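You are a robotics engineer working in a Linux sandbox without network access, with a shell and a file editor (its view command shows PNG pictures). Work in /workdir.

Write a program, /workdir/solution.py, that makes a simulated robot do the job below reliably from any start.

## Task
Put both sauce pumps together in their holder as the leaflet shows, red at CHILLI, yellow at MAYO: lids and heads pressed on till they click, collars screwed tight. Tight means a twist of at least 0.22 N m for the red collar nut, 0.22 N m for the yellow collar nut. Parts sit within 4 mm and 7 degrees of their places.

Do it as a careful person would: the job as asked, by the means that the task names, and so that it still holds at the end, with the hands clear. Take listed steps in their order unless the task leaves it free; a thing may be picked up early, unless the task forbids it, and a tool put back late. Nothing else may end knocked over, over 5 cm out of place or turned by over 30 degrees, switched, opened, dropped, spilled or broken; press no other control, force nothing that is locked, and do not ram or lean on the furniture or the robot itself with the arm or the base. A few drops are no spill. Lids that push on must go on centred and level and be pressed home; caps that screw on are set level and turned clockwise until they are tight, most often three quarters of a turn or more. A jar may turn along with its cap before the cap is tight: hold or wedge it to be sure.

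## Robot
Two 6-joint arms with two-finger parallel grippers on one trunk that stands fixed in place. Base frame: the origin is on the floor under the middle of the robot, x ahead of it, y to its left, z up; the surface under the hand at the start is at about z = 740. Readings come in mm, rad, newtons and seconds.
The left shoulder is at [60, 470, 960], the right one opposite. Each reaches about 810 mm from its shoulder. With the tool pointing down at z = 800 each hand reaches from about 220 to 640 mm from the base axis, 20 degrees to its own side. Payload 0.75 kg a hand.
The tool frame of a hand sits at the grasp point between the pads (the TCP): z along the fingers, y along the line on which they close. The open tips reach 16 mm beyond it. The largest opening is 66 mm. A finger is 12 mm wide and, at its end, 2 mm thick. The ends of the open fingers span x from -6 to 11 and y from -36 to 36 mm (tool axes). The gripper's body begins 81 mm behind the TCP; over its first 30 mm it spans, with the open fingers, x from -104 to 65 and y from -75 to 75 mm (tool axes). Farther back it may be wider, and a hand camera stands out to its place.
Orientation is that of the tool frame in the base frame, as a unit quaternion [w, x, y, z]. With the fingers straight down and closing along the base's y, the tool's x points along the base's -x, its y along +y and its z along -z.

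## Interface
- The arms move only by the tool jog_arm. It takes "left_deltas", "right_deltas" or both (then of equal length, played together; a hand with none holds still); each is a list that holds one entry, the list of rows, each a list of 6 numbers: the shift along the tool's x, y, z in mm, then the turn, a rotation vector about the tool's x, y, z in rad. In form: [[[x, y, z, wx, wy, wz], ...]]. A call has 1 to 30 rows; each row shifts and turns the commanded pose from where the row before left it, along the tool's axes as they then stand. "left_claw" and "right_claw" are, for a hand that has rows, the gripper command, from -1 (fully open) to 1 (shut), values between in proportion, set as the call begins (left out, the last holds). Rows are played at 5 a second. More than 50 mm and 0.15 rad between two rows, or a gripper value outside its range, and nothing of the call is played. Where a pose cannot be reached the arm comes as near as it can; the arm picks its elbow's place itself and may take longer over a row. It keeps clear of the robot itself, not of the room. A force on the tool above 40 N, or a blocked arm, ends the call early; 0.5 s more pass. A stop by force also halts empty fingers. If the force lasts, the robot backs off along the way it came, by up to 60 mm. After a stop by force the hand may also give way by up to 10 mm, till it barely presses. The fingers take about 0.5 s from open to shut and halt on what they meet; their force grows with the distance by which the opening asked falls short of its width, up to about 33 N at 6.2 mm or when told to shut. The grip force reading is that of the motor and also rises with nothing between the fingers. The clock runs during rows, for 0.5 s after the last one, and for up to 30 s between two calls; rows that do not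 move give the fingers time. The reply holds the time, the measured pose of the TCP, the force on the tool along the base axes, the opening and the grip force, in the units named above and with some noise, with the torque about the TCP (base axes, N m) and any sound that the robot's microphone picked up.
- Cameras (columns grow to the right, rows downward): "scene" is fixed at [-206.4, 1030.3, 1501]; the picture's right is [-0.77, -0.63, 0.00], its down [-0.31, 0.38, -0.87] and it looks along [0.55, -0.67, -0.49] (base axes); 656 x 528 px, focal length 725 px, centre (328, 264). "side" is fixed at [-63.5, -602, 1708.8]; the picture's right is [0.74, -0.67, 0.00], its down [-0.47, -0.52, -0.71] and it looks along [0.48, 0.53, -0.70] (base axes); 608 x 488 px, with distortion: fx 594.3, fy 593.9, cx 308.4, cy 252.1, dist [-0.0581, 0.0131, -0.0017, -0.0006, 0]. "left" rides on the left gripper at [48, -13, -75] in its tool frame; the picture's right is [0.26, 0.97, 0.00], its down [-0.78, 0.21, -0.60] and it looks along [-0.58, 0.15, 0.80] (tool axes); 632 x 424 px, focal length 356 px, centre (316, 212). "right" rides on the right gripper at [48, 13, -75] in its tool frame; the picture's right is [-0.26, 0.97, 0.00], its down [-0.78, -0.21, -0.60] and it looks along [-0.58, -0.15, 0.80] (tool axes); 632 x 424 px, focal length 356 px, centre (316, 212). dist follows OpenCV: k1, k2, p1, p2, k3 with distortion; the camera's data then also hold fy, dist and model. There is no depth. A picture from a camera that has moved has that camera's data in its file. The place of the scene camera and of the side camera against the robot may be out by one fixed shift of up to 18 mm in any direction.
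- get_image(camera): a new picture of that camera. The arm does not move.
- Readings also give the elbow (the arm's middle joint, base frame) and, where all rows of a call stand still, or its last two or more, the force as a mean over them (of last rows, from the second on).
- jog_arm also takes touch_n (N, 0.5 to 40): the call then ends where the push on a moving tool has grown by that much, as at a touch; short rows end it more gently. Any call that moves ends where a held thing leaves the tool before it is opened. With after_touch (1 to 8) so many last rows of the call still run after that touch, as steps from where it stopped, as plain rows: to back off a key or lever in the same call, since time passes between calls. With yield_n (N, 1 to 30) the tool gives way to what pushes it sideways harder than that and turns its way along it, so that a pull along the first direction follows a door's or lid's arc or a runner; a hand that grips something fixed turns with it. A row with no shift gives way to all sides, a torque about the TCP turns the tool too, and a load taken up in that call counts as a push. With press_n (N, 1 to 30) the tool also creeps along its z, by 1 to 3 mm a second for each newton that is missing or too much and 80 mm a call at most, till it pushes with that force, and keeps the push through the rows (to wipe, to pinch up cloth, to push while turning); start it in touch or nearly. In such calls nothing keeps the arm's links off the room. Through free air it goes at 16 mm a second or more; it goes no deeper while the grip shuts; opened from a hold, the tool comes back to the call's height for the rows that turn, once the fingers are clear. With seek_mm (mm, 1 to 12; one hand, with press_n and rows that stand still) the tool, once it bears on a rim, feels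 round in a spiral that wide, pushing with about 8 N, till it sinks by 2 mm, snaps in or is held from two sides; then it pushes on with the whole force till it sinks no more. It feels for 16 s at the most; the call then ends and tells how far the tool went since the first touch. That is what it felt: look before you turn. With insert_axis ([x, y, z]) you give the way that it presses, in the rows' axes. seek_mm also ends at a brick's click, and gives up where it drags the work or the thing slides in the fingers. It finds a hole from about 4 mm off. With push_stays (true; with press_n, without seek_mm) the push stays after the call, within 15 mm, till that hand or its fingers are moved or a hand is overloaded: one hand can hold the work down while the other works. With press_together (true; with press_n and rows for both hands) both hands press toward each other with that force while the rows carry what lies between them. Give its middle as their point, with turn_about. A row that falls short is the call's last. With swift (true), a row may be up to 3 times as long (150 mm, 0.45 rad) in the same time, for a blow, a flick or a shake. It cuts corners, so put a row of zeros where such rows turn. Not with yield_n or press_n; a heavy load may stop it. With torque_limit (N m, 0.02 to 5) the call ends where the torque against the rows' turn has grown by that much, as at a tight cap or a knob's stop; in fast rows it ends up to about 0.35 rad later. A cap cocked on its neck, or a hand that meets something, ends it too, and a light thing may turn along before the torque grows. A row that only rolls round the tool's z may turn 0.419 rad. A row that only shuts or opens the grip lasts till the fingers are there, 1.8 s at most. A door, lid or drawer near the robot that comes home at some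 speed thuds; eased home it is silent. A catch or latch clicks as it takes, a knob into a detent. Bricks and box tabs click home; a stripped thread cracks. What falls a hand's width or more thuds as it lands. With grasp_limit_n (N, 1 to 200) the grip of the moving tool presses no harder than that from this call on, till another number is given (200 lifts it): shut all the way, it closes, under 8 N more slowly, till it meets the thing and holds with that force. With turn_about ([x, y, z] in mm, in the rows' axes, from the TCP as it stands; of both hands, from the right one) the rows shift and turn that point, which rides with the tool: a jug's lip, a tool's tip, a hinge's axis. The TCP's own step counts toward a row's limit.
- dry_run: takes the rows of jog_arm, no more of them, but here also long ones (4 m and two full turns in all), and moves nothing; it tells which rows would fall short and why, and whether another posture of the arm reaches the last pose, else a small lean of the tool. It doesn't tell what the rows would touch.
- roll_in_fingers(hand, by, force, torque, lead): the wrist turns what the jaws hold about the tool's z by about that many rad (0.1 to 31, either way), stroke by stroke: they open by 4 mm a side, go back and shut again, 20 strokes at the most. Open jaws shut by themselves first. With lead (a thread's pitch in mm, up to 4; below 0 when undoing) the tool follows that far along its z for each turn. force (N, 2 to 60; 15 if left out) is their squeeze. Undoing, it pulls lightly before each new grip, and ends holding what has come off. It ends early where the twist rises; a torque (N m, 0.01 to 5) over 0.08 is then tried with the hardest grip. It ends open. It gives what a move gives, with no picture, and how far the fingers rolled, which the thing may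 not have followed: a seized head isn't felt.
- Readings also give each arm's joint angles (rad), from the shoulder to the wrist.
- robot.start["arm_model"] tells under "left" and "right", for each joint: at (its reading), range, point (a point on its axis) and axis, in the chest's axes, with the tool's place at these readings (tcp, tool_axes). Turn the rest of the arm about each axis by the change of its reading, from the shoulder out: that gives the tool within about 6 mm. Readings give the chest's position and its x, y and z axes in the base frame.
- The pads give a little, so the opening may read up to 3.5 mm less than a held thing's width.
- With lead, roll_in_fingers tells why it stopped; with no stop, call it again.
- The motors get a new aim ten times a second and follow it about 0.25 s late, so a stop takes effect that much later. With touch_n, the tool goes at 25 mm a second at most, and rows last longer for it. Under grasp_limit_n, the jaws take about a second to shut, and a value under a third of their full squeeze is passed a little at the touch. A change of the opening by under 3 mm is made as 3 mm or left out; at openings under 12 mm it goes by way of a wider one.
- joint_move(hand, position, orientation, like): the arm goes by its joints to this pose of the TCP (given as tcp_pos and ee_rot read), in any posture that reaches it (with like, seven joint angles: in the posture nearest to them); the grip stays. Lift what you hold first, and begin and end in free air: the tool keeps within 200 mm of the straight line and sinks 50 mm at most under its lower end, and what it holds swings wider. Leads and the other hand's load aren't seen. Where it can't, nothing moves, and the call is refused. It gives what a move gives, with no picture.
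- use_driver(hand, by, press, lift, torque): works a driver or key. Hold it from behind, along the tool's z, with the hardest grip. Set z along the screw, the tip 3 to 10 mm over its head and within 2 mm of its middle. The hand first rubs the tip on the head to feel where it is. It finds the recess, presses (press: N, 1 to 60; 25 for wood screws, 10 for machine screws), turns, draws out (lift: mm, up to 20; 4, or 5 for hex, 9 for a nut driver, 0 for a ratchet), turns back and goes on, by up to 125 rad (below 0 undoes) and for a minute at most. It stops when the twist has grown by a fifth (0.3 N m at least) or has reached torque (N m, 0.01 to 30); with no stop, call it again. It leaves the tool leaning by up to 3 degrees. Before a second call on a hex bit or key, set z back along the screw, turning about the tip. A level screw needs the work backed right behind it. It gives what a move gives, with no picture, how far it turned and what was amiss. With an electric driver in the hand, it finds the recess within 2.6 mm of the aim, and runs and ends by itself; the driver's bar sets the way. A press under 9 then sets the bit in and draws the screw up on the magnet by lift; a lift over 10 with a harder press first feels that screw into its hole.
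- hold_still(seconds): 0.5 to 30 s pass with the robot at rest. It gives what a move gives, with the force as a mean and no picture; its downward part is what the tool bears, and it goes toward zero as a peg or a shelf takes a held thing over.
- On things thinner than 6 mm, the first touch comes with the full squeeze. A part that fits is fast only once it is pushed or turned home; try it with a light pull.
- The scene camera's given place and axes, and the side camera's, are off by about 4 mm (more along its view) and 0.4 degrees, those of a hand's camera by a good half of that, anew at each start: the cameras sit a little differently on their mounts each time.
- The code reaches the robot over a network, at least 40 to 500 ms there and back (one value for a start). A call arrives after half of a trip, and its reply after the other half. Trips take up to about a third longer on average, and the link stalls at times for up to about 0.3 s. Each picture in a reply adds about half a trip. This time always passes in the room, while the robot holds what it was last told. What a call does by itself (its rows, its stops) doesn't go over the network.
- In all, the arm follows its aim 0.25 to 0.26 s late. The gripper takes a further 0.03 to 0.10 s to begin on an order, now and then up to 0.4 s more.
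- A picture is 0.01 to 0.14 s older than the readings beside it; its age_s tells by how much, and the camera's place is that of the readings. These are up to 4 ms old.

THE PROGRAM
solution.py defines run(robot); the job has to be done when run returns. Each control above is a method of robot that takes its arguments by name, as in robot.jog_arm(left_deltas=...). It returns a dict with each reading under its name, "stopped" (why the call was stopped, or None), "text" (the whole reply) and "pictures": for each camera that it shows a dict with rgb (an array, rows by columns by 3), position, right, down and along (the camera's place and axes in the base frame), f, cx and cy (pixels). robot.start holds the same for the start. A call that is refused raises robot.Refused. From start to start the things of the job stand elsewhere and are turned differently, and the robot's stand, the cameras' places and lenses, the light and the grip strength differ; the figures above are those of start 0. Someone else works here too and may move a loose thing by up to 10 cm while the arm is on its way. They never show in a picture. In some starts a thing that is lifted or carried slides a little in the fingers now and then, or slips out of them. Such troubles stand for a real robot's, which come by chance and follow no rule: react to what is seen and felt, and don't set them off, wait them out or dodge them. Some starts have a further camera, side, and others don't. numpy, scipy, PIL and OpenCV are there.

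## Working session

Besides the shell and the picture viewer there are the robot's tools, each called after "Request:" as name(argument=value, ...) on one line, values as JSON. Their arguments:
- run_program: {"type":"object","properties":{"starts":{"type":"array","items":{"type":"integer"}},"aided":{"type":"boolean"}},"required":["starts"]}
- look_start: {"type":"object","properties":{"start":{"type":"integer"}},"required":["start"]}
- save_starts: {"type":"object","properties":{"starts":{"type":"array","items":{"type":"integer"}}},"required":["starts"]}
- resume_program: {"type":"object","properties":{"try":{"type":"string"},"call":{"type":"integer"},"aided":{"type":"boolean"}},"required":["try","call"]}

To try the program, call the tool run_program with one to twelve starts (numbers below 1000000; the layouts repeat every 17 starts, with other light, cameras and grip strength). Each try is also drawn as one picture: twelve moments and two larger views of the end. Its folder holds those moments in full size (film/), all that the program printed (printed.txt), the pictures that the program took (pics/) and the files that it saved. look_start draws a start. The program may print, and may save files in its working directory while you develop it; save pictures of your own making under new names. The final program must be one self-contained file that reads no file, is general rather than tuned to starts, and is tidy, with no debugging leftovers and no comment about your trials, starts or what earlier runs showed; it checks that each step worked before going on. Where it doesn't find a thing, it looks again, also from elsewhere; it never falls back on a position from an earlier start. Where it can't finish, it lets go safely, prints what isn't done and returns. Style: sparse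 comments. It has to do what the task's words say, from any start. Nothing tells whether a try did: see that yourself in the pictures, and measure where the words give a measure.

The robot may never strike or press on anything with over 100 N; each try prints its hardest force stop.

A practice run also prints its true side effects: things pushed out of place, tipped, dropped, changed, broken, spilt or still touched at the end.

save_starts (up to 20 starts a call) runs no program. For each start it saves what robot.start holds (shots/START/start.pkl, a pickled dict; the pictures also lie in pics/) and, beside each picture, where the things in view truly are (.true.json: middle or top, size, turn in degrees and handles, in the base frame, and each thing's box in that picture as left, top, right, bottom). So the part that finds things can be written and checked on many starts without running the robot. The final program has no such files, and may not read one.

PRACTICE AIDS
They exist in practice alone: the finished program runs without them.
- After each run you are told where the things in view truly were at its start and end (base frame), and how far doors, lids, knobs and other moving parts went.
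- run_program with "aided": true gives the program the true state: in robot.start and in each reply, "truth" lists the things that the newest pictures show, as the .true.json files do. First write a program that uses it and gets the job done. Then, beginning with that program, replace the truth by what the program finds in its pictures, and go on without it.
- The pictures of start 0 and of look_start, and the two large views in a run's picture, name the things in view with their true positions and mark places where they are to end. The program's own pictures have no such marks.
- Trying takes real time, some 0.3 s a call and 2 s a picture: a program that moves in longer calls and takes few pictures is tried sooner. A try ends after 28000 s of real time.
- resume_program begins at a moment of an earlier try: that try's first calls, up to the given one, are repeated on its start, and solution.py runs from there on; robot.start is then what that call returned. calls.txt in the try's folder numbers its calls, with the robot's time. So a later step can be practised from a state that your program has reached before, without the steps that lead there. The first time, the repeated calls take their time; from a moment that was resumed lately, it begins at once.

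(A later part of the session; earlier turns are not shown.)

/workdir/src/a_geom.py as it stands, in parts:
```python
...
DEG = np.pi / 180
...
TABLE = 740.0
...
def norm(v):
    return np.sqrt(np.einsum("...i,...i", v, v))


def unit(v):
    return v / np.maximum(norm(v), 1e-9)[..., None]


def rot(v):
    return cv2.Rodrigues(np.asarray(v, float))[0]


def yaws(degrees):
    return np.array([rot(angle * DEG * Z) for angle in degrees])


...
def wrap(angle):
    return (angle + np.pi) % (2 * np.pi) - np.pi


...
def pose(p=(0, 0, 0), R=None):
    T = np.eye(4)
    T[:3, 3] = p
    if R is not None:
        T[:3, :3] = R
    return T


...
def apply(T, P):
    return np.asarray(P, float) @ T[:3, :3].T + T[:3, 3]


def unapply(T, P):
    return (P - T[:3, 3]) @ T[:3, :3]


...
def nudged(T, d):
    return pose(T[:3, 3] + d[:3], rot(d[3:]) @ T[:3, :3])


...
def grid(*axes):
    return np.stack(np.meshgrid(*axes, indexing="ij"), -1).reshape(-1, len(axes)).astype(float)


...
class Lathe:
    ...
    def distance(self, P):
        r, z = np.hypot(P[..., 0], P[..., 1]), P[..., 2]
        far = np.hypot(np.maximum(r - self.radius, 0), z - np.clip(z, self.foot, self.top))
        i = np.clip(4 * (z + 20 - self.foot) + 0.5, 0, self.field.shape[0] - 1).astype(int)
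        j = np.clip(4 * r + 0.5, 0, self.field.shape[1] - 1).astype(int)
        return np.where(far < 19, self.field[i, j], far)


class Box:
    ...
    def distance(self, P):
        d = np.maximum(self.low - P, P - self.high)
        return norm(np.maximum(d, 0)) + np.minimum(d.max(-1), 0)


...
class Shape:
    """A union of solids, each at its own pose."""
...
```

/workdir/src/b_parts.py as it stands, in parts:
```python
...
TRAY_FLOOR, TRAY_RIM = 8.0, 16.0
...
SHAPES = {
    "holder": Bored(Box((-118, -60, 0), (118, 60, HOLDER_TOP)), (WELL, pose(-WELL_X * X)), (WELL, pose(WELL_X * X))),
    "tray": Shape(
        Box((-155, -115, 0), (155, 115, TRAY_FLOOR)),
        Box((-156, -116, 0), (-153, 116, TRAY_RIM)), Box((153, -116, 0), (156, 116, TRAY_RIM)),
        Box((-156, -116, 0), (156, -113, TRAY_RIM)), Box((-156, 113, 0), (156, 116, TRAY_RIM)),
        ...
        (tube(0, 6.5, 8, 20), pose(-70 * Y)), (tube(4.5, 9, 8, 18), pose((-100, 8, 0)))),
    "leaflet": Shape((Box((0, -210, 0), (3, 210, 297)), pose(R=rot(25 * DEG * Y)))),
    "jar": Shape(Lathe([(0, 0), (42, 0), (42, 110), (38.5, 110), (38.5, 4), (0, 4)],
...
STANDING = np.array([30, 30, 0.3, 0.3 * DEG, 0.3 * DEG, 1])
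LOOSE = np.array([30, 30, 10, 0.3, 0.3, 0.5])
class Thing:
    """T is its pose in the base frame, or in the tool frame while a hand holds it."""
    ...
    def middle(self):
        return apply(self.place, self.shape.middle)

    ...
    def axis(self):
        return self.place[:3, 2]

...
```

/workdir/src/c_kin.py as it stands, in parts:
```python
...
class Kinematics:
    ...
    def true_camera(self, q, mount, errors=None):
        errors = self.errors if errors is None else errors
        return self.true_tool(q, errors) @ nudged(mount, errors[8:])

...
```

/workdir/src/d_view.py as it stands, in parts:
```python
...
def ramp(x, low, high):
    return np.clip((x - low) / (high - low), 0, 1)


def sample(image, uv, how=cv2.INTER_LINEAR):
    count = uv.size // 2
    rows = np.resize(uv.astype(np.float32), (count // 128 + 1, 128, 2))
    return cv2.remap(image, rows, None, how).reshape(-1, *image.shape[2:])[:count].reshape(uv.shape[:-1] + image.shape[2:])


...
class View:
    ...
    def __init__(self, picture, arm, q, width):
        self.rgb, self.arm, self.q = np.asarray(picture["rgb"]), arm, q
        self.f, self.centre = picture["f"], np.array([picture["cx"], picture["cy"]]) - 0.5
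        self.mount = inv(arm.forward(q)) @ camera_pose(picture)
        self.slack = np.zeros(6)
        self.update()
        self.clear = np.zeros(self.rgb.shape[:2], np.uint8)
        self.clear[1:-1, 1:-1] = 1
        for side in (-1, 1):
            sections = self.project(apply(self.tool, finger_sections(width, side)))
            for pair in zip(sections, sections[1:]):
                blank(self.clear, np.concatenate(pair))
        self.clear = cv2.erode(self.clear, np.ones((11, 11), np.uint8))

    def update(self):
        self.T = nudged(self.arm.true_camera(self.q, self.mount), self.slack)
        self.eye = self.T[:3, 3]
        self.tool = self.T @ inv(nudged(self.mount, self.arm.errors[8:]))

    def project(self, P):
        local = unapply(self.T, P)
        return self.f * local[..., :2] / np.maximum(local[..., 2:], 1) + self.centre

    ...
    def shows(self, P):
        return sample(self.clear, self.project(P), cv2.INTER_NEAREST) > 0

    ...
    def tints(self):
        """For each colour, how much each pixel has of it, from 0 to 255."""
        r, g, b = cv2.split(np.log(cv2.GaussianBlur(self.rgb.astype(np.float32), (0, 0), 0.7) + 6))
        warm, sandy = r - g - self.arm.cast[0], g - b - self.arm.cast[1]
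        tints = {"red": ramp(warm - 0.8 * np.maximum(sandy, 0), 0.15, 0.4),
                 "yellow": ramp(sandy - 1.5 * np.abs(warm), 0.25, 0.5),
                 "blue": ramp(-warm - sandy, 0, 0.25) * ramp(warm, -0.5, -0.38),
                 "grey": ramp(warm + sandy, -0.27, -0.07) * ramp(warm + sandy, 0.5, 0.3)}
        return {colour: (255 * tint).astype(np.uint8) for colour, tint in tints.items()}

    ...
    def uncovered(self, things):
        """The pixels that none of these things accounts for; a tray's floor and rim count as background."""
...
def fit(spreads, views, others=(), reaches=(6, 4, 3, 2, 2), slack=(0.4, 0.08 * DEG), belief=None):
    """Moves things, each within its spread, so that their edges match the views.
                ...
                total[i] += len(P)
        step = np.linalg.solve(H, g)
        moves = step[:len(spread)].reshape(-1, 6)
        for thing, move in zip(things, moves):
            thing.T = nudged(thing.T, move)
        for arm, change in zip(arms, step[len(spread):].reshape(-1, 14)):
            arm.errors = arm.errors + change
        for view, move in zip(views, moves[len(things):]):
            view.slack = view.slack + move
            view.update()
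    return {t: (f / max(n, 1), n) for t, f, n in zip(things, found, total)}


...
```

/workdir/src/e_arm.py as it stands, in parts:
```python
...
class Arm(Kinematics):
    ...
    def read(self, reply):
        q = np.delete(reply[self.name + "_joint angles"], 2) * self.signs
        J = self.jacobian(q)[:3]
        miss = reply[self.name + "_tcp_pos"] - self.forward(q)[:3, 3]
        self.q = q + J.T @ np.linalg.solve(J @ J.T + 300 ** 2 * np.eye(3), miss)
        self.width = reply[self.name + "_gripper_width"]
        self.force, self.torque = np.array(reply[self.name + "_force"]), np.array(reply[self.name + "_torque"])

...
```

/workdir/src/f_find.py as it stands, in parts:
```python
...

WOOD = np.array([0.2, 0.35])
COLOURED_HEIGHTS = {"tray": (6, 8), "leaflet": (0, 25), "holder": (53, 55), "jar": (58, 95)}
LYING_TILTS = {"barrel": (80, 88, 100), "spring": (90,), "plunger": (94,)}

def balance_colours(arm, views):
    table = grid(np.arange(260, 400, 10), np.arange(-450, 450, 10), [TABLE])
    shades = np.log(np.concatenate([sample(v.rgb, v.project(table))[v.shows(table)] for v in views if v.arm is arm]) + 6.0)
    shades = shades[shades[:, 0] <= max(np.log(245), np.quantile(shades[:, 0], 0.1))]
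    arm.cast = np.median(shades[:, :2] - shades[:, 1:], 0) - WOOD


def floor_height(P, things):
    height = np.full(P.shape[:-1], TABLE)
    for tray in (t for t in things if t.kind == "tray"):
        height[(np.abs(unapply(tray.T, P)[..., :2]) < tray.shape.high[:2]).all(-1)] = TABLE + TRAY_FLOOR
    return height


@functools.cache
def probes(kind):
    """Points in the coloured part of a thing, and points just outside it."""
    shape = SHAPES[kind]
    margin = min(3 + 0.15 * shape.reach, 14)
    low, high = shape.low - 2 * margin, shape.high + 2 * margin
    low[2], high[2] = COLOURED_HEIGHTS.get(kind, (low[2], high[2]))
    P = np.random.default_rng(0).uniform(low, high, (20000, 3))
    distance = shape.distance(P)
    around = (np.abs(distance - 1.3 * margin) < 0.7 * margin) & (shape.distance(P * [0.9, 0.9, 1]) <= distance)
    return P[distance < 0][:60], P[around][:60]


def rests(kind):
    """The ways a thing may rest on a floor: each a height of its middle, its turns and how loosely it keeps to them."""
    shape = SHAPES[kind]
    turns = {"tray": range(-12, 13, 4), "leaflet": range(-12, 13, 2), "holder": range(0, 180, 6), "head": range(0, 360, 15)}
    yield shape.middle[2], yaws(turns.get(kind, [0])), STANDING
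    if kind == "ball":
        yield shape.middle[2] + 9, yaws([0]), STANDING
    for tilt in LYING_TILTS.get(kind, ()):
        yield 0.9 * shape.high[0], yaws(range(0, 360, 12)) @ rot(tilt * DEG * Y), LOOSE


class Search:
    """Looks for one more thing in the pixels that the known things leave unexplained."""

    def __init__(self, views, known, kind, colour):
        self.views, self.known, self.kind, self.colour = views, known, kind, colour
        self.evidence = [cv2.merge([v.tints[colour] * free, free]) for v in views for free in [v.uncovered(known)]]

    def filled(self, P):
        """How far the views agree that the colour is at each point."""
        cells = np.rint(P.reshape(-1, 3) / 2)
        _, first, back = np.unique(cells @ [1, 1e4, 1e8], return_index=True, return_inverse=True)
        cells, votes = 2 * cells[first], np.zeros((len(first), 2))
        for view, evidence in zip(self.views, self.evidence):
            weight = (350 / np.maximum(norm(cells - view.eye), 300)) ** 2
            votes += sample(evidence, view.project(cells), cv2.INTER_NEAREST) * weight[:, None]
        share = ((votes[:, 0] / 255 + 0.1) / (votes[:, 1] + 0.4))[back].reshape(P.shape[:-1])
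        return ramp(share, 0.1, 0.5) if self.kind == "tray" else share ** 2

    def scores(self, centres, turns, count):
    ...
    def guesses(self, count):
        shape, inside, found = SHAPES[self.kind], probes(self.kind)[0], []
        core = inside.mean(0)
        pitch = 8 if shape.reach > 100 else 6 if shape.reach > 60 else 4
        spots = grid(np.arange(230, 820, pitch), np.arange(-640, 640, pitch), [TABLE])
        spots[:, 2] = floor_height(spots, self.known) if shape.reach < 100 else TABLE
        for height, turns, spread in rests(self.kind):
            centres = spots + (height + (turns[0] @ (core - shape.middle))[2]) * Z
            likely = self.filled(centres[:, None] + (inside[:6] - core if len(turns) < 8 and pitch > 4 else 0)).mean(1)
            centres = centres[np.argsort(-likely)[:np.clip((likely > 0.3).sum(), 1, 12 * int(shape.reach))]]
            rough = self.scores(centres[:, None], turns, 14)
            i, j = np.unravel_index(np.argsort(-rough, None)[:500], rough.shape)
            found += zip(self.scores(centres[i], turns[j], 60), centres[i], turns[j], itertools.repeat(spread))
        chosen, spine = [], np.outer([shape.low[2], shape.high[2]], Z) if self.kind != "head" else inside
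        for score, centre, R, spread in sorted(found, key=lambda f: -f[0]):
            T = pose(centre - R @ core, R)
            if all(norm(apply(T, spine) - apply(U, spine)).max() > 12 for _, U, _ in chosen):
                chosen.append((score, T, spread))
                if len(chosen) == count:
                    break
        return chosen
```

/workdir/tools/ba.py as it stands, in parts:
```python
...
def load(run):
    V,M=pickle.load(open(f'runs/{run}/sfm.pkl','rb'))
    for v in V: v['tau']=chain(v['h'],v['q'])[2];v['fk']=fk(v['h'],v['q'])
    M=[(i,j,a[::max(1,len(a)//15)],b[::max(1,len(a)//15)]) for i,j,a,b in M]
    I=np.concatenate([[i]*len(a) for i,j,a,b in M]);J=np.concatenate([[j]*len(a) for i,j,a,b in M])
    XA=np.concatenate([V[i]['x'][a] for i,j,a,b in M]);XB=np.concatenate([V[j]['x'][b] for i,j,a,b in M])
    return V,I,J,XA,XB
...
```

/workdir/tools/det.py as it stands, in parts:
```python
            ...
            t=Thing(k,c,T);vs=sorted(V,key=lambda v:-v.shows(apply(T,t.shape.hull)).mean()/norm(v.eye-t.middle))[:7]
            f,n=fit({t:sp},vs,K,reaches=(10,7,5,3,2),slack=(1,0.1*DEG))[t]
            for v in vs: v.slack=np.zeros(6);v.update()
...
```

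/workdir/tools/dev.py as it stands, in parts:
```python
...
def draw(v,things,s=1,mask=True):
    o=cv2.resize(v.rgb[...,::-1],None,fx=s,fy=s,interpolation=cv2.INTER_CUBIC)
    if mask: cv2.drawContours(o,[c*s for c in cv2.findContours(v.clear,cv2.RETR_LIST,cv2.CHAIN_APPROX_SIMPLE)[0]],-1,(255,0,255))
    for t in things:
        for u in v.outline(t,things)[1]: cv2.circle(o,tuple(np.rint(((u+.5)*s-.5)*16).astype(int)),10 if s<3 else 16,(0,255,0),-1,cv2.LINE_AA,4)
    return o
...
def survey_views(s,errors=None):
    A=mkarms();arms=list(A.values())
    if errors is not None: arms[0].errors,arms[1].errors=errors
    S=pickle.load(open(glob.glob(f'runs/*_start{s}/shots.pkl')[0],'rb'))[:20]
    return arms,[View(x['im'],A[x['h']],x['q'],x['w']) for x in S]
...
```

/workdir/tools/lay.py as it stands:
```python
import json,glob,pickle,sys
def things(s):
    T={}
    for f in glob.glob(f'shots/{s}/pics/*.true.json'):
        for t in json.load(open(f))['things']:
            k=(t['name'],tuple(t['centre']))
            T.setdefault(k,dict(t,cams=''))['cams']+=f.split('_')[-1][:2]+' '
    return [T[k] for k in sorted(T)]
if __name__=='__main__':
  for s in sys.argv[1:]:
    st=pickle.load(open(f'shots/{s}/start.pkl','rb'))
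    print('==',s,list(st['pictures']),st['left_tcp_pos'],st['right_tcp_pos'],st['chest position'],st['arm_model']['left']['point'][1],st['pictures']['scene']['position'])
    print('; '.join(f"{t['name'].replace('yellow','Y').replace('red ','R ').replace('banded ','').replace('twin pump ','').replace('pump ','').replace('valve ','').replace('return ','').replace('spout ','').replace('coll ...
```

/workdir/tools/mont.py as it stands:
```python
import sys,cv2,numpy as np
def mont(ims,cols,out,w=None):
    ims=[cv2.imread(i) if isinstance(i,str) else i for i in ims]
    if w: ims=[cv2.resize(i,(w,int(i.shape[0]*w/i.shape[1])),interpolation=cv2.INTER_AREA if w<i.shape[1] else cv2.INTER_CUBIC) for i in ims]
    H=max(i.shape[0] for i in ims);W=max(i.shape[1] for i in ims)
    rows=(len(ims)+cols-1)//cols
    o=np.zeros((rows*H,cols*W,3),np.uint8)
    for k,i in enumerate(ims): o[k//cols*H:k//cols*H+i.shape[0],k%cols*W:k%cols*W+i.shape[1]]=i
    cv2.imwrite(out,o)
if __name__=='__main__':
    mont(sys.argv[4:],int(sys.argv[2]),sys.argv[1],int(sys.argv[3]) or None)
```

View /workdir/view/a.png

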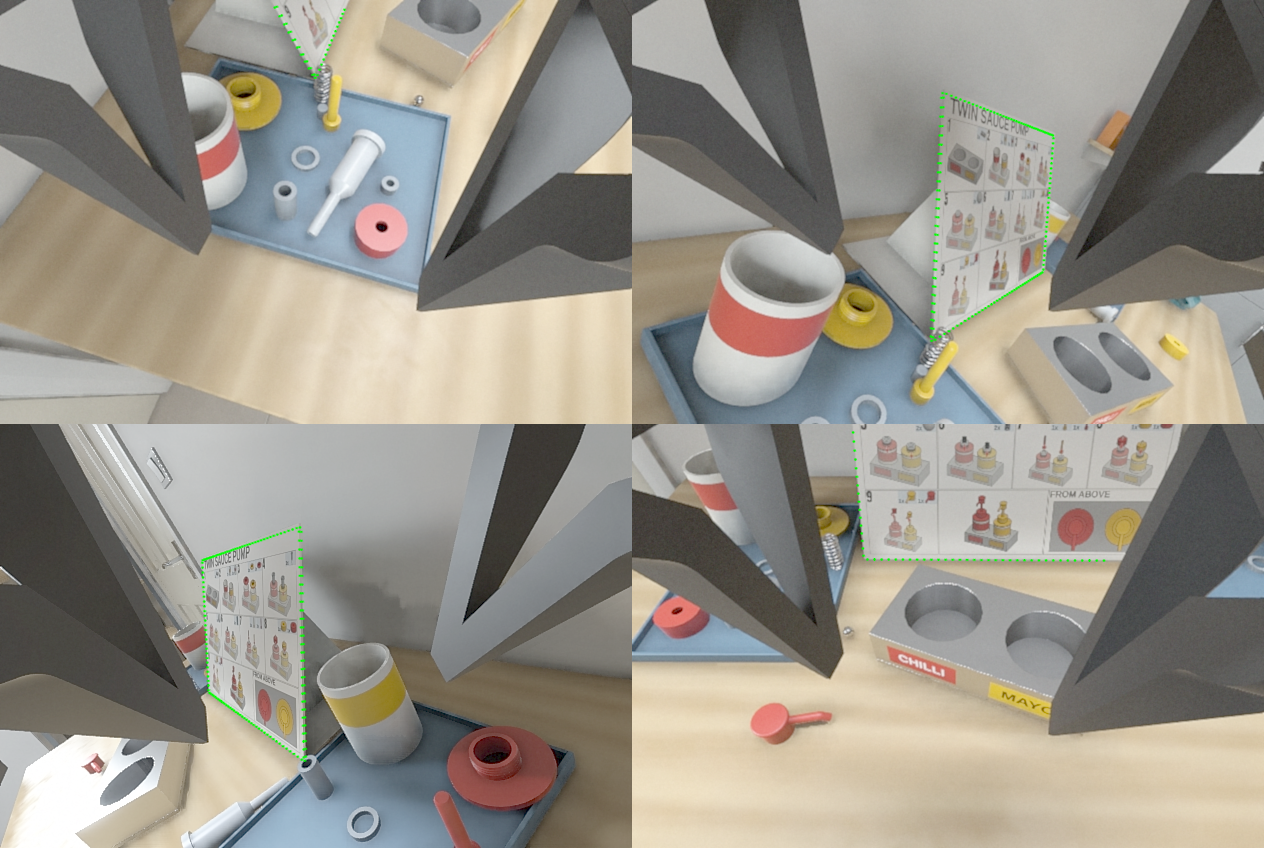

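```bash
cd /workdir && python3 - <<'P'
s=open('src/b_parts.py').read()
s=s.replace('''Shape((Box((0, -210, 0), (3, 210, 297)), pose(R=rot(25 * DEG * Y)))),''','''Shape(Box((0, -210, 0), (222, 210, 4)), (Box((0, -210, 0), (3, 210, 297)), pose(4 * Z, rot(30 * DEG * Y)))),''')
open('src/b_parts.py','w').write(s)
s=open('src/f_find.py').read()
s=s.replace('''COLOURED_HEIGHTS = {"tray": (6, 8), "leaflet": (0, 25), "holder": (53, 55), "jar": (58, 95)}''','''# Large things are known by their footprint, at the heights where all views from above show their colour.
FOOTPRINT_HEIGHTS = {"tray": (6, 8), "leaflet": (2, 4), "holder": (53, 55), "jar": (15, 60)}''')
s=s.replace('''    low[2], high[2] = COLOURED_HEIGHTS.get(kind, (low[2], high[2]))
''','''    low[2], high[2] = FOOTPRINT_HEIGHTS.get(kind, (low[2], high[2]))
''')
s=s.replace("""    distance = shape.distance(P)
    around = (np.abs(distance - 1.3 * margin) < 0.7 * margin) & (shape.distance(P * [0.9, 0.9, 1]) <= distance)
    return P[distance < 0][:60], P[around][:60]""","""    distance = shape.distance(P * [1, 1, 0] + 2 * Z if kind in FOOTPRINT_HEIGHTS else P)
    return P[distance < 0][:PROBES], P[np.abs(distance - 1.1 * margin) < 0.9 * margin][:PROBES]""")
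s=s.replace("WOOD = np.array([0.2, 0.35])\n","WOOD = np.array([0.2, 0.35])\nPROBES = 100\n")
s=s.replace("turns[j], 60)","turns[j], PROBES)")
s=s.replace('''        self.evidence = [cv2.merge([v.tints[colour] * free, free]) for v in views for free in [v.uncovered(known)]]
''','''        self.evidence = []
        for view in views:
            free = view.uncovered(known)
            if kind == "tray":
                free &= (view.tints[colour] > 128) | (np.max(list(view.tints.values()), 0) < 128)
            self.evidence.append(cv2.merge([view.tints[colour] * free, free]))
''')
s=s.replace('''        share = ((votes[:, 0] / 255 + 0.1) / (votes[:, 1] + 0.4))[back].reshape(P.shape[:-1])
        return ramp(share, 0.1, 0.5) if self.kind == "tray" else share ** 2
''','''        return ((votes[:, 0] / 255 + 0.1) / (votes[:, 1] + 0.4))[back].reshape(P.shape[:-1]) ** 2
''')
s=s.replace("12 * int(shape.reach))]]","6 * int(shape.reach) + 60)]]")
open('src/f_find.py','w').write(s)
P
sed -i 's/reaches=(10,7,5,3,2)/reaches=(16,12,10,7,5,3,2)[2*(t.shape.reach<100):]/' tools/det.py
python3 tools/det.py 106 > /tmp/a.txt & python3 tools/det.py 112 > /tmp/b.txt; wait; cat /tmp/a.txt /tmp/b.txt
```

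```text
== 106
tray            [ 544. -273.  764.] 0.55/0.18/999 0.54/0.21/999 0.52/0.21/999 0.51/0.23/999 1.0 2.4
tray            [ 518. -273.  764.] 0.52/0.16/999 0.51/0.14/999 0.51/0.15/999 0.50/0.21/999 0.5 1.6
leaflet         [711.  76. 872.] 0.41/0.48/999 0.39/0.35/999 0.39/0.44/999 0.38/0.62/999 0.6 0.9
holder          [502. 102. 767.] 0.81/0.78/3 0.73/0.79/3 0.71/0.36/6 0.70/0.45/11 0.5 0.8
red jar         [ 642. -339.  803.] 0.48/0.14/811 0.47/0.12/798 0.41/0.15/802 0.40/0.14/787 0.3 0.8
yellow jar      [631. 357. 795.] 0.49/0.15/580 0.43/0.18/576 0.42/0.16/576 0.37/0.14/594 0.3 0.5
red lid         [460. 484. 754.] 0.30/0.17/839 0.25/0.14/829 0.25/0.12/858 0.24/0.17/846 0.3 0.4
yellow lid      [ 368. -189.  762.] 0.33/0.13/636 0.32/0.14/621 0.28/0.16/625 0.25/0.16/616 0.3 0.6
red nut         [460. 285. 751.] 0.26/0.21/198 0.25/0.15/226 0.23/0.23/216 0.21/0.19/202 0.2 0.4
yellow nut      [ 441. -297.  760.] 0.22/0.18/124 0.21/0.23/133 0.21/0.16/124 0.18/0.20/114 0.2 0.6
red head        [711. 488. 753.] 0.46/0.14/333 0.45/0.18/328 0.44/0.15/335 0.43/0.18/323 0.4 0.6
yellow head     [546. 387. 753.] 0.25/0.16/999 0.23/0.20/999 0.23/0.12/999 0.23/0.16/999 0.3 0.6
red plunger     [ 599. -450.  749.] 0.68/0.69/7 0.59/0.59/8 0.54/0.57/6 0.54/0.44/7 0.5 0.6
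yellow plunger  [680. 333. 778.] 0.25/0.26/165 0.20/0.21/165 0.19/0.21/170 0.19/0.21/185 0.4 0.4
barrel          [553. 466. 762.] 0.51/0.60/4 0.51/0.60/5 0.49/0.38/15 0.48/0.40/3 2.8 0.4
barrel          [ 563. -178.  766.] 0.46/0.66/5 0.45/0.26/81 0.43/0.52/13 0.43/0.21/82 2.7 0.6
spring          [ 593. -317.  772.] 0.61/0.75/5 0.49/0.27/107 0.49/0.29/121 0.49/0.31/123 0.4 0.5
spring          [593. 497. 764.] 0.49/0.27/107 0.49/0.29/121 0.49/0.31/123 0.48/0.62/8 0.4 0.4
ball            [ 571. -343.  764.] 0.62/0.70/204 0.55/0.44/101 0.43/0.65/3 0.39/0.30/208 0.2 0.3
ball            [429. 393. 756.] 0.55/0.44/101 0.43/0.65/3 0.39/0.30/208 0.38/0.29/225 0.2 0.3
== 112
tray            [ 594. -329.  764.] 0.61/0.21/999 0.60/0.21/999 0.58/0.17/999 0.58/0.30/999 1.0 1.6
tray            [ 594. -329.  764.] 0.60/0.21/999 0.58/0.21/999 0.54/0.30/999 0.54/0.24/999 0.6 2.2
leaflet         [748.  19. 871.] 0.51/0.69/999 0.48/0.56/999 0.48/0.68/999 0.42/0.68/999 0.9 0.8
holder          [470.  56. 767.] 0.83/0.83/4 0.75/0.50/6 0.70/0.42/20 0.67/0.83/4 0.4 0.9
red jar         [ 696. -411.  803.] 0.41/0.10/820 0.41/0.14/832 0.37/0.14/840 0.36/0.13/212 0.3 0.5
yellow jar      [686. 308. 795.] 0.48/0.15/584 0.42/0.14/595 0.39/0.17/572 0.37/0.16/591 0.3 0.4
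red lid         [525. 440. 754.] 0.35/0.16/857 0.33/0.23/868 0.30/0.18/881 0.29/0.23/869 0.3 0.4
yellow lid      [ 336. -296.  754.] 0.34/0.12/711 0.29/0.15/712 0.29/0.14/726 0.28/0.14/698 0.3 0.4
red nut         [368. 273. 752.] 0.27/0.22/218 0.26/0.14/249 0.25/0.15/225 0.25/0.19/213 0.1 0.3
yellow nut      [ 548. -372.  760.] 0.28/0.21/214 0.21/0.13/222 0.19/0.21/229 0.19/0.19/209 0.1 0.5
red head        [768. 415. 753.] 0.50/0.17/417 0.47/0.16/423 0.46/0.15/425 0.45/0.18/427 0.3 0.4
yellow head     [614. 285. 753.] 0.29/0.23/999 0.28/0.25/999 0.28/0.24/999 0.27/0.27/999 0.3 0.5
red plunger     [ 645. -425.  786.] 0.61/0.81/4 0.43/0.14/110 0.41/0.17/108 0.41/0.19/92 0.5 0.5
yellow plunger  [ 760. -234.  761.] 0.23/0.17/565 0.22/0.16/562 0.21/0.15/567 0.20/0.18/560 0.4 0.4
barrel          [564. 394. 763.] 0.69/0.78/5 0.64/0.87/2 0.64/0.41/6 0.58/0.34/5 2.6 0.4
barrel          [ 538. -194.  757.] 0.69/0.78/5 0.64/0.41/6 0.58/0.48/6 0.56/0.43/7 2.9 0.6
spring          [ 619. -259.  772.] 0.59/0.57/5 0.55/0.59/170 0.53/0.73/167 0.51/0.22/173 0.5 0.4
spring          [ 603. -425.  772.] 0.59/0.57/5 0.55/0.59/170 0.51/0.22/173 0.51/0.23/173 0.3 0.3
ball            [ 520. -320.  755.] 0.41/0.51/118 0.40/0.27/287 0.36/0.26/179 0.36/0.52/124 0.2 0.3
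ball            [686. 449. 756.] 0.40/0.27/287 0.36/0.26/179 0.36/0.24/268 0.35/0.29/250 0.2 0.3
```

```bash
cd /workdir && python3 - <<'P'
s=open('src/f_find.py').read()
a=s.index('@functools.cache');
s=s[:a]+'''@functools.cache
def probes(kind):
    """Points in the coloured part of a thing, and points just outside it."""
    shape = SHAPES[kind]
    margin = min(3 + 0.15 * shape.reach, 14)
    low, high = shape.low - 2 * margin, shape.high + 2 * margin
    low[2], high[2] = FOOTPRINT_HEIGHTS.get(kind, (low[2], high[2]))
    P = np.random.default_rng(0).uniform(low, high, (20000, 3))
    distance = shape.distance(P * [1, 1, 0] + 2 * Z if kind in FOOTPRINT_HEIGHTS else P) + (24 if kind == "jar" else 0)
    if kind == "jar":
        distance = norm(P[:, :2]) - 15
    return P[distance < 0][:PROBES], P[np.abs(distance - 1.1 * margin) < 0.9 * margin][:PROBES]


def rests(kind):
    """The ways a thing may rest on a floor: each a height of its middle, its turns and how loosely it keeps to them."""
    shape = SHAPES[kind]
    turns = {"leaflet": range(-12, 13, 2), "holder": range(0, 180, 6), "head": range(0, 360, 15)}
    yield shape.middle[2], yaws(turns.get(kind, [0])), STANDING
    if kind == "ball":
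        yield shape.middle[2] + 9, yaws([0]), STANDING
    for tilt in LYING_TILTS.get(kind, ()):
        yield 0.9 * shape.high[0], yaws(range(0, 360, 15)) @ rot(tilt * DEG * Y), LOOSE


def best_views(views, thing, count=7):
    worth = {v: v.shows(apply(thing.place, thing.shape.hull)).mean() / norm(v.eye - thing.middle) for v in views}
    return sorted((v for v in views if worth[v] > 0), key=worth.get, reverse=True)[:count]


class Search:
    """Looks for one more thing in the pixels that the known things leave unexplained."""

    def __init__(self, views, known, kind, colour):
        self.views, self.known, self.kind, self.colour = views, known, kind, colour
        self.evidence = [cv2.merge([v.tints[colour] * free, free]) for v in views for free in [v.uncovered(known)]]

    def filled(self, P):
        """How far the views agree that the colour is at each point; a jar shows it on the wall before its axis."""
        cells = np.rint(P.reshape(-1, 3) / 2)
        _, first, back = np.unique(cells @ [1, 1e4, 1e8], return_index=True, return_inverse=True)
        cells, votes = 2 * cells[first], np.zeros((len(first), 2))
        for view, evidence in zip(self.views, self.evidence):
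            shown = cells + 40 * unit((view.eye - cells) * [1, 1, 0]) if self.kind == "jar" else cells
            weight = (350 / np.maximum(norm(cells - view.eye), 300)) ** 2
            votes += sample(evidence, view.project(shown), cv2.INTER_NEAREST) * weight[:, None]
        return ((votes[:, 0] / 255 + 0.1) / (votes[:, 1] + 0.4))[back].reshape(P.shape[:-1]) ** 2

    def scores(self, centres, turns, count):
        inside, outside = probes(self.kind)
        P = (np.r_[inside[:count], outside[:count]] - inside.mean(0)) @ np.swapaxes(turns, -1, -2)
        filled = self.filled(centres[..., None, :] + P)
        return filled[..., :count].mean(-1) - 0.8 * filled[..., count:].mean(-1)

    def tray_guesses(self):
        spots = table_spots(4)
        blue = (self.filled(spots + TRAY_RIM * Z) > 0.06) & (floor_height(spots, self.known) == TABLE)
        patches = ndimage.label(ndimage.binary_opening(ndimage.binary_closing(blue, iterations=3), iterations=2))[0]
        if patches.any():
            patch = spots[patches == np.bincount(patches[patches > 0]).argmax()]
            R = rot(wrap(4 * cv2.minAreaRect(patch[:, :2].astype(np.float32))[2] * DEG) / 4 * Z)
            low, high = np.quantile(patch @ R, [0.005, 0.995], 0)
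            for aside in (0, -10, 10):
                yield 1, pose(R @ [low[0] + SHAPES["tray"].high[0], (low[1] + high[1]) / 2 + aside, TABLE], R), STANDING

    def guesses(self):
        shape, inside, found = SHAPES[self.kind], probes(self.kind)[0], []
        core = inside.mean(0)
        spots = table_spots(8 if shape.reach > 65 else 4).reshape(-1, 3)
        spots[:, 2] = floor_height(spots, self.known)
        for height, turns, spread in rests(self.kind):
            centres = spots + (height + (turns[0] @ (core - shape.middle))[2]) * Z
            likely = self.filled(centres[:, None] + (inside[:5] - core if self.kind in ("lid", "nut") else 0)).mean(1)
            centres = centres[np.argsort(-likely)[:np.clip((likely > 0.2).sum(), 1, max(400, 6 * int(shape.reach)))]]
            rough = self.scores(centres[:, None], turns, 14)
            i, j = np.unravel_index(np.argsort(-rough, None)[:400], rough.shape)
            found += zip(self.scores(centres[i], turns[j], PROBES), centres[i], turns[j], itertools.repeat(spread))
        tried, marks = [], shape.hull if self.kind == "head" else shape.hull * Z
        for score, centre, R, spread in sorted(found, key=lambda f: -f[0]):
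            T = pose(centre - R @ core, R)
            if all(norm(apply(T, marks) - other).max() > 12 for other in tried):
                tried.append(apply(T, marks))
                yield score, T, spread

    def best(self, count=6):
        """The guess whose edges fit best, and the share of them that was found."""
        found = [(0, None, 0)]
        for score, T, spread in itertools.islice(self.tray_guesses() if self.kind == "tray" else self.guesses(), count):
            if 0.75 * np.sqrt(max(score, 0)) <= max(f[0] for f in found):
                break
            thing = Thing(self.kind, self.colour, T)
            views = best_views(self.views, thing)
            reaches = (16, 12, 10, 7, 5, 3, 2) if thing.shape.reach > 100 else (10, 7, 5, 3, 2)
            share, points = fit({thing: spread}, views, self.known, reaches, slack=(1, 0.1 * DEG))[thing]
            for view in views:
                view.update(slack=np.zeros(6))
            found.append((np.sqrt(score) * share, thing, share * points / (points + 5)))
            thing.note = [f"{f[0]**2/f[2]**2:.2f}/{f[2]:.2f}" for f in found[1:] if f[2]]
        return max(found, key=lambda f: f[0])[1:]
'''
s=s.replace(''' + (24 if kind == "jar" else 0)''','')
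s=s.replace('''{"tray": (6, 8), "leaflet": (2, 4), "holder": (53, 55), "jar": (15, 60)}''','''{"leaflet": (2, 4), "holder": (53, 55), "jar": (66, 86)}''')
s=s.replace('''def floor_height(P, things):''','''def table_spots(pitch):
    xs = np.arange(230, 820, pitch)
    return grid(xs, np.arange(-640, 640, pitch), [TABLE]).reshape(len(xs), -1, 3)


def floor_height(P, things):''')
open('src/f_find.py','w').write(s)
s=open('src/d_view.py').read()
s=s.replace('''        self.slack = np.zeros(6)
        self.update()
''','''        self.update(np.zeros(6))
''').replace('''    def update(self):
        self.T = nudged(self.arm.true_camera(self.q, self.mount), self.slack)
''','''    def update(self, slack):
        self.slack = slack
        self.T = nudged(self.arm.true_camera(self.q, self.mount), slack)
''').replace('''            view.slack = view.slack + move
            view.update()
''','''            view.update(view.slack + move)
''').replace("        view.update()\n","        view.update(np.zeros(6))\n")
s=s.replace('''        return {colour: (255''','''        tints["grey"] = cv2.morphologyEx(tints["grey"], cv2.MORPH_OPEN, np.ones((5, 5), np.uint8))
        return {colour: (255''')
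open('src/d_view.py','w').write(s)
P
cat > tools/det.py <<'P'
import sys; sys.path.insert(0,'tools')
from dev import *
BIG=[('tray','blue')]*2+[('leaflet','grey'),('holder','grey')]+[(k,c) for k in('jar','lid','nut','head','plunger') for c in('red','yellow')]
SMALL=[(k,'grey') for k in('barrel','spring','ball') for _ in '12']
for s in map(int,sys.argv[1:]):
    sv=pickle.load(open(f'runs/sv{s}.pkl','rb'));arms,V=survey_views(s,sv['sift'])
    for a in arms: balance_colours(a,V)
    K=[];TR=lay_things(s%17);t0=time.process_time();sh={}
    for group in (BIG,SMALL):
        for k,c in group:
            t,f=Search(V,K,k,c).best()
            if t is None: print('none',k,c);continue
            K.append(t);sh[t]=f
        sp={t:STANDING if t.axis[2]>.99 and t.kind not in('head','lid') else LOOSE*.3 for t in K}
        r=fit(sp,V,reaches=(6,4,3,2),belief=(arms,sv['info']))
    err=lambda t:min([norm(t.middle-x['centre']) for x in TR if x['name'].endswith(t.kind) and (t.colour=='grey' or x['name'].startswith(t.colour))]+[999])
    print('==',s,f'{time.process_time()-t0:.0f}s',' '.join(f'{t.kind[:4]}:{100*sh[t]:.0f}/{100*r[t][0]:.0f}'+(f'/{err(t):.0f}'+'!!!'*int(err(t)>6) if err(t)<999 else '') for t in K),flush=True)
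    mont([draw(V[i],K,1,0)[::-1,::-1] for i in (1,8,9,12,18,19)],3,f'view/d{s}.png')
    pickle.dump(([a.errors for a in arms],[a.cast for a in arms],[(t.kind,t.colour,t.T) for t in K]),open(f'runs/scene{s}.pkl','wb'))
P
python3 tools/det.py 106 107 > /tmp/a.txt & python3 tools/det.py 112 117 > /tmp/b.txt; wait; cat /tmp/a.txt /tmp/b.txt
```

```text
== 106 26s tray:54/61 tray:67/74 leaf:61/70 hold:77/74/2 jar:41/50/4 jar:51/62/6 lid:44/50/4 lid:75/75/4 nut:86/89/4 nut:74/73/3 head:51/70/2 head:62/66 plun:71/76/6!!! plun:75/79/3 barr:74/74/4 barr:59/57/4 spri:77/77/5 spri:75/76/5 ball:70/65/4 ball:27/32/269!!!
== 107 24s tray:62/73 tray:54/74 leaf:59/74 hold:71/83/9!!! jar:50/72/8!!! jar:56/77/8!!! lid:65/69/8!!! lid:65/79/9!!! nut:84/88/10!!! nut:82/92/8!!! head:59/67/11!!! head:65/78 plun:76/87/8!!! plun:80/85/10!!! barr:86/87/8!!! barr:83/81/9!!! spri:68/76/8!!! spri:36/35/13!!! ball:16/19/439!!! ball:18/17/444!!!
== 112 25s tray:65/73 tray:61/69 leaf:68/72 hold:83/81/3 jar:63/73/2 jar:48/72/1 lid:71/73/2 lid:67/71/2 nut:81/79/3 nut:84/90/3 head:67/71/3 head:70/73 plun:80/81/1 plun:70/71/3 barr:83/86/3 barr:53/59/3 spri:70/70/1 spri:61/62/2 ball:40/54/3 ball:49/67/209!!!
== 117 25s tray:69/75 tray:71/81 leaf:61/70 hold:86/81/2 jar:53/68/5 jar:71/73/3 lid:70/68/3 lid:78/77/4 nut:89/89/4 nut:88/88/3 head:75/76/3 head:55/64 plun:78/81/3 plun:76/85/4 barr:81/83/4 barr:38/36/19!!! spri:81/84/3 spri:35/32/116!!! ball:36/49/209!!! ball:27/33/296!!!
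```

```bash
cd /workdir && cat > tools/crops.py <<'P'
import sys; sys.path.insert(0,'tools')
from dev import *
out=[];size=float(sys.argv[1])
for arg in sys.argv[2:]:
    s,x,y,z=map(int,arg.split(','));p=np.array([x,y,z])
    sv=pickle.load(open(f'runs/sv{s}.pkl','rb'));arms,V=survey_views(s,sv['true'])
    vs=sorted([v for v in V if v.shows(p[None])[0]],key=lambda v:norm(v.eye-p))[:9];row=[]
    for v in vs:
        c=v.project(p);k=140/(size*v.f/unapply(v.T,p)[2]);M=np.array([[-k,0,70+k*c[0]],[0,-k,70+k*c[1]]])
        row.append(cv2.warpAffine(v.rgb[...,::-1].copy(),M,(140,140),flags=cv2.INTER_CUBIC))
    out+=row+[row[0]*0]*(9-len(row))
mont(out,9,'view/a.png')
P
python3 tools/crops.py 50 106,373,-294,747 107,434,110,747 107,396,-404,747 112,503,228,747 112,594,-412,755 117,383,457,747 105,464,-316,764 104,479,-312,747 117,760,521,750
```

```text
(no output)
```

View /workdir/view/a.png

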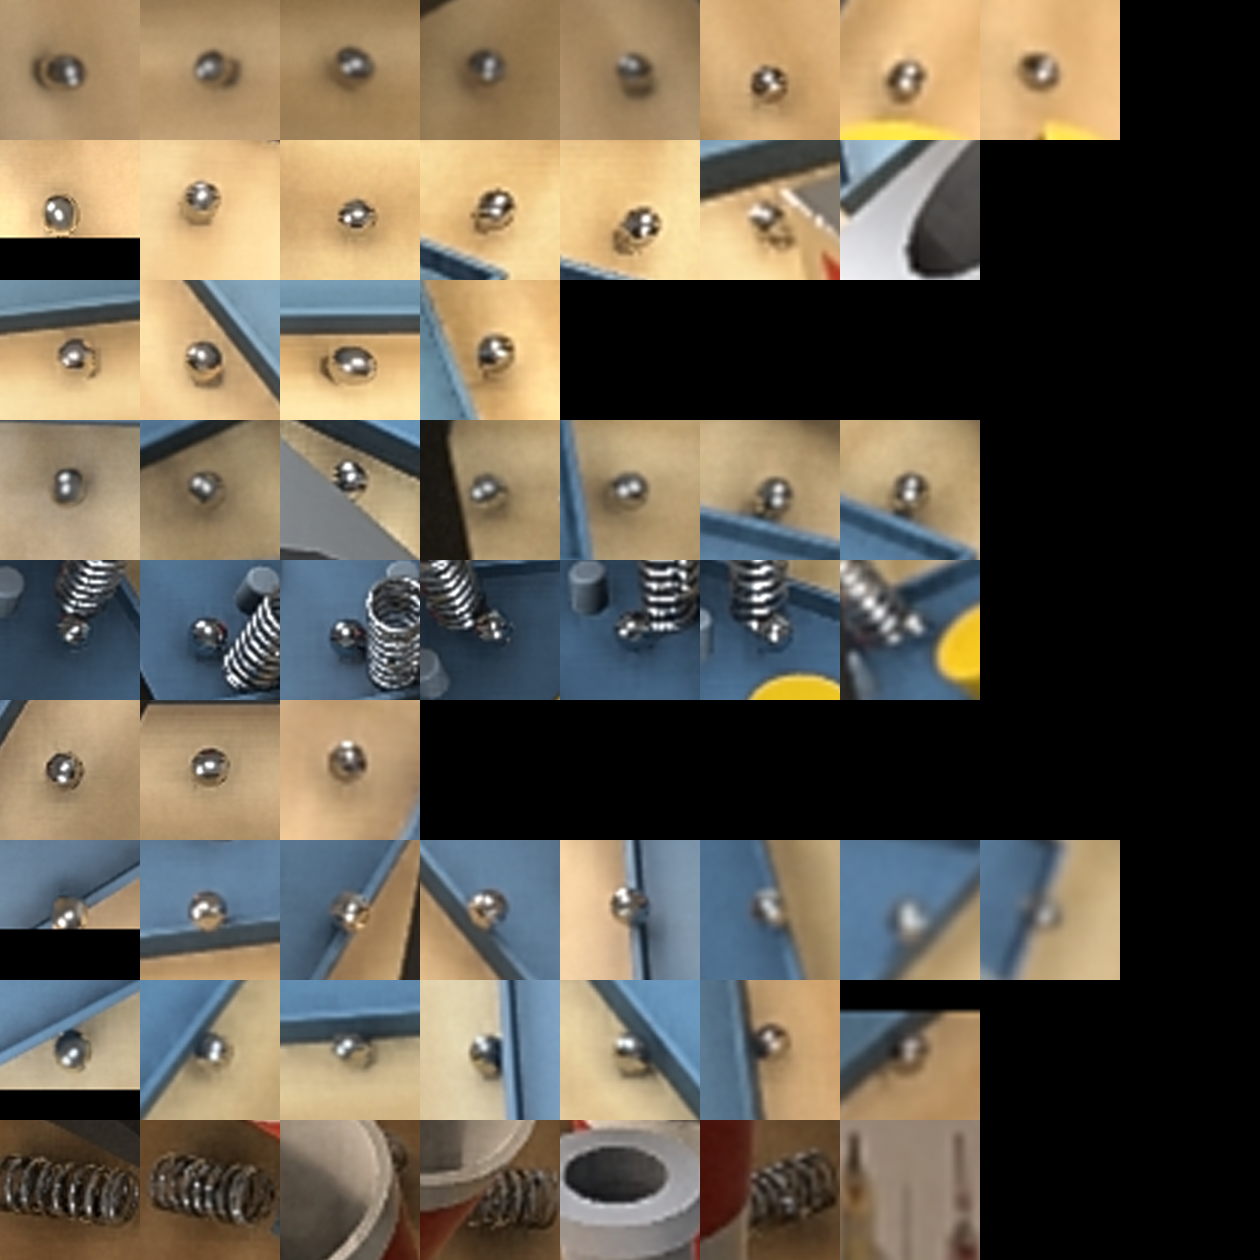

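```bash
cd /workdir && python3 - <<'P'
import sys; sys.path.insert(0,'tools')
from dev import *
out=[]
for s,ii in ((106,(16,2)),(117,(2,9)),(105,(12,4)),(104,(12,19))):
    sv=pickle.load(open(f'runs/sv{s}.pkl','rb'));arms,V=survey_views(s,sv['sift'])
    for i in ii:
        v=V[i];g=np.log(cv2.GaussianBlur(v.rgb.mean(2,dtype=np.float32),(0,0),1.0)+25)
        gy,gx=np.gradient(g);a,b,c=(cv2.GaussianBlur(m,(0,0),2.2) for m in(gx*gx,gx*gy,gy*gy))
        e=np.sqrt(np.maximum((a+c)/2-np.hypot((a-c)/2,b),0))
        o=cv2.applyColorMap((np.clip(e/.05,0,1)*255*v.clear).astype(np.uint8),cv2.COLORMAP_JET)
        out.append((o*.65+v.rgb[...,::-1]*.35).astype(np.uint8)[::-1,::-1])
mont(out,3,'view/a.png',560)
P
```

```text
(no output)
```

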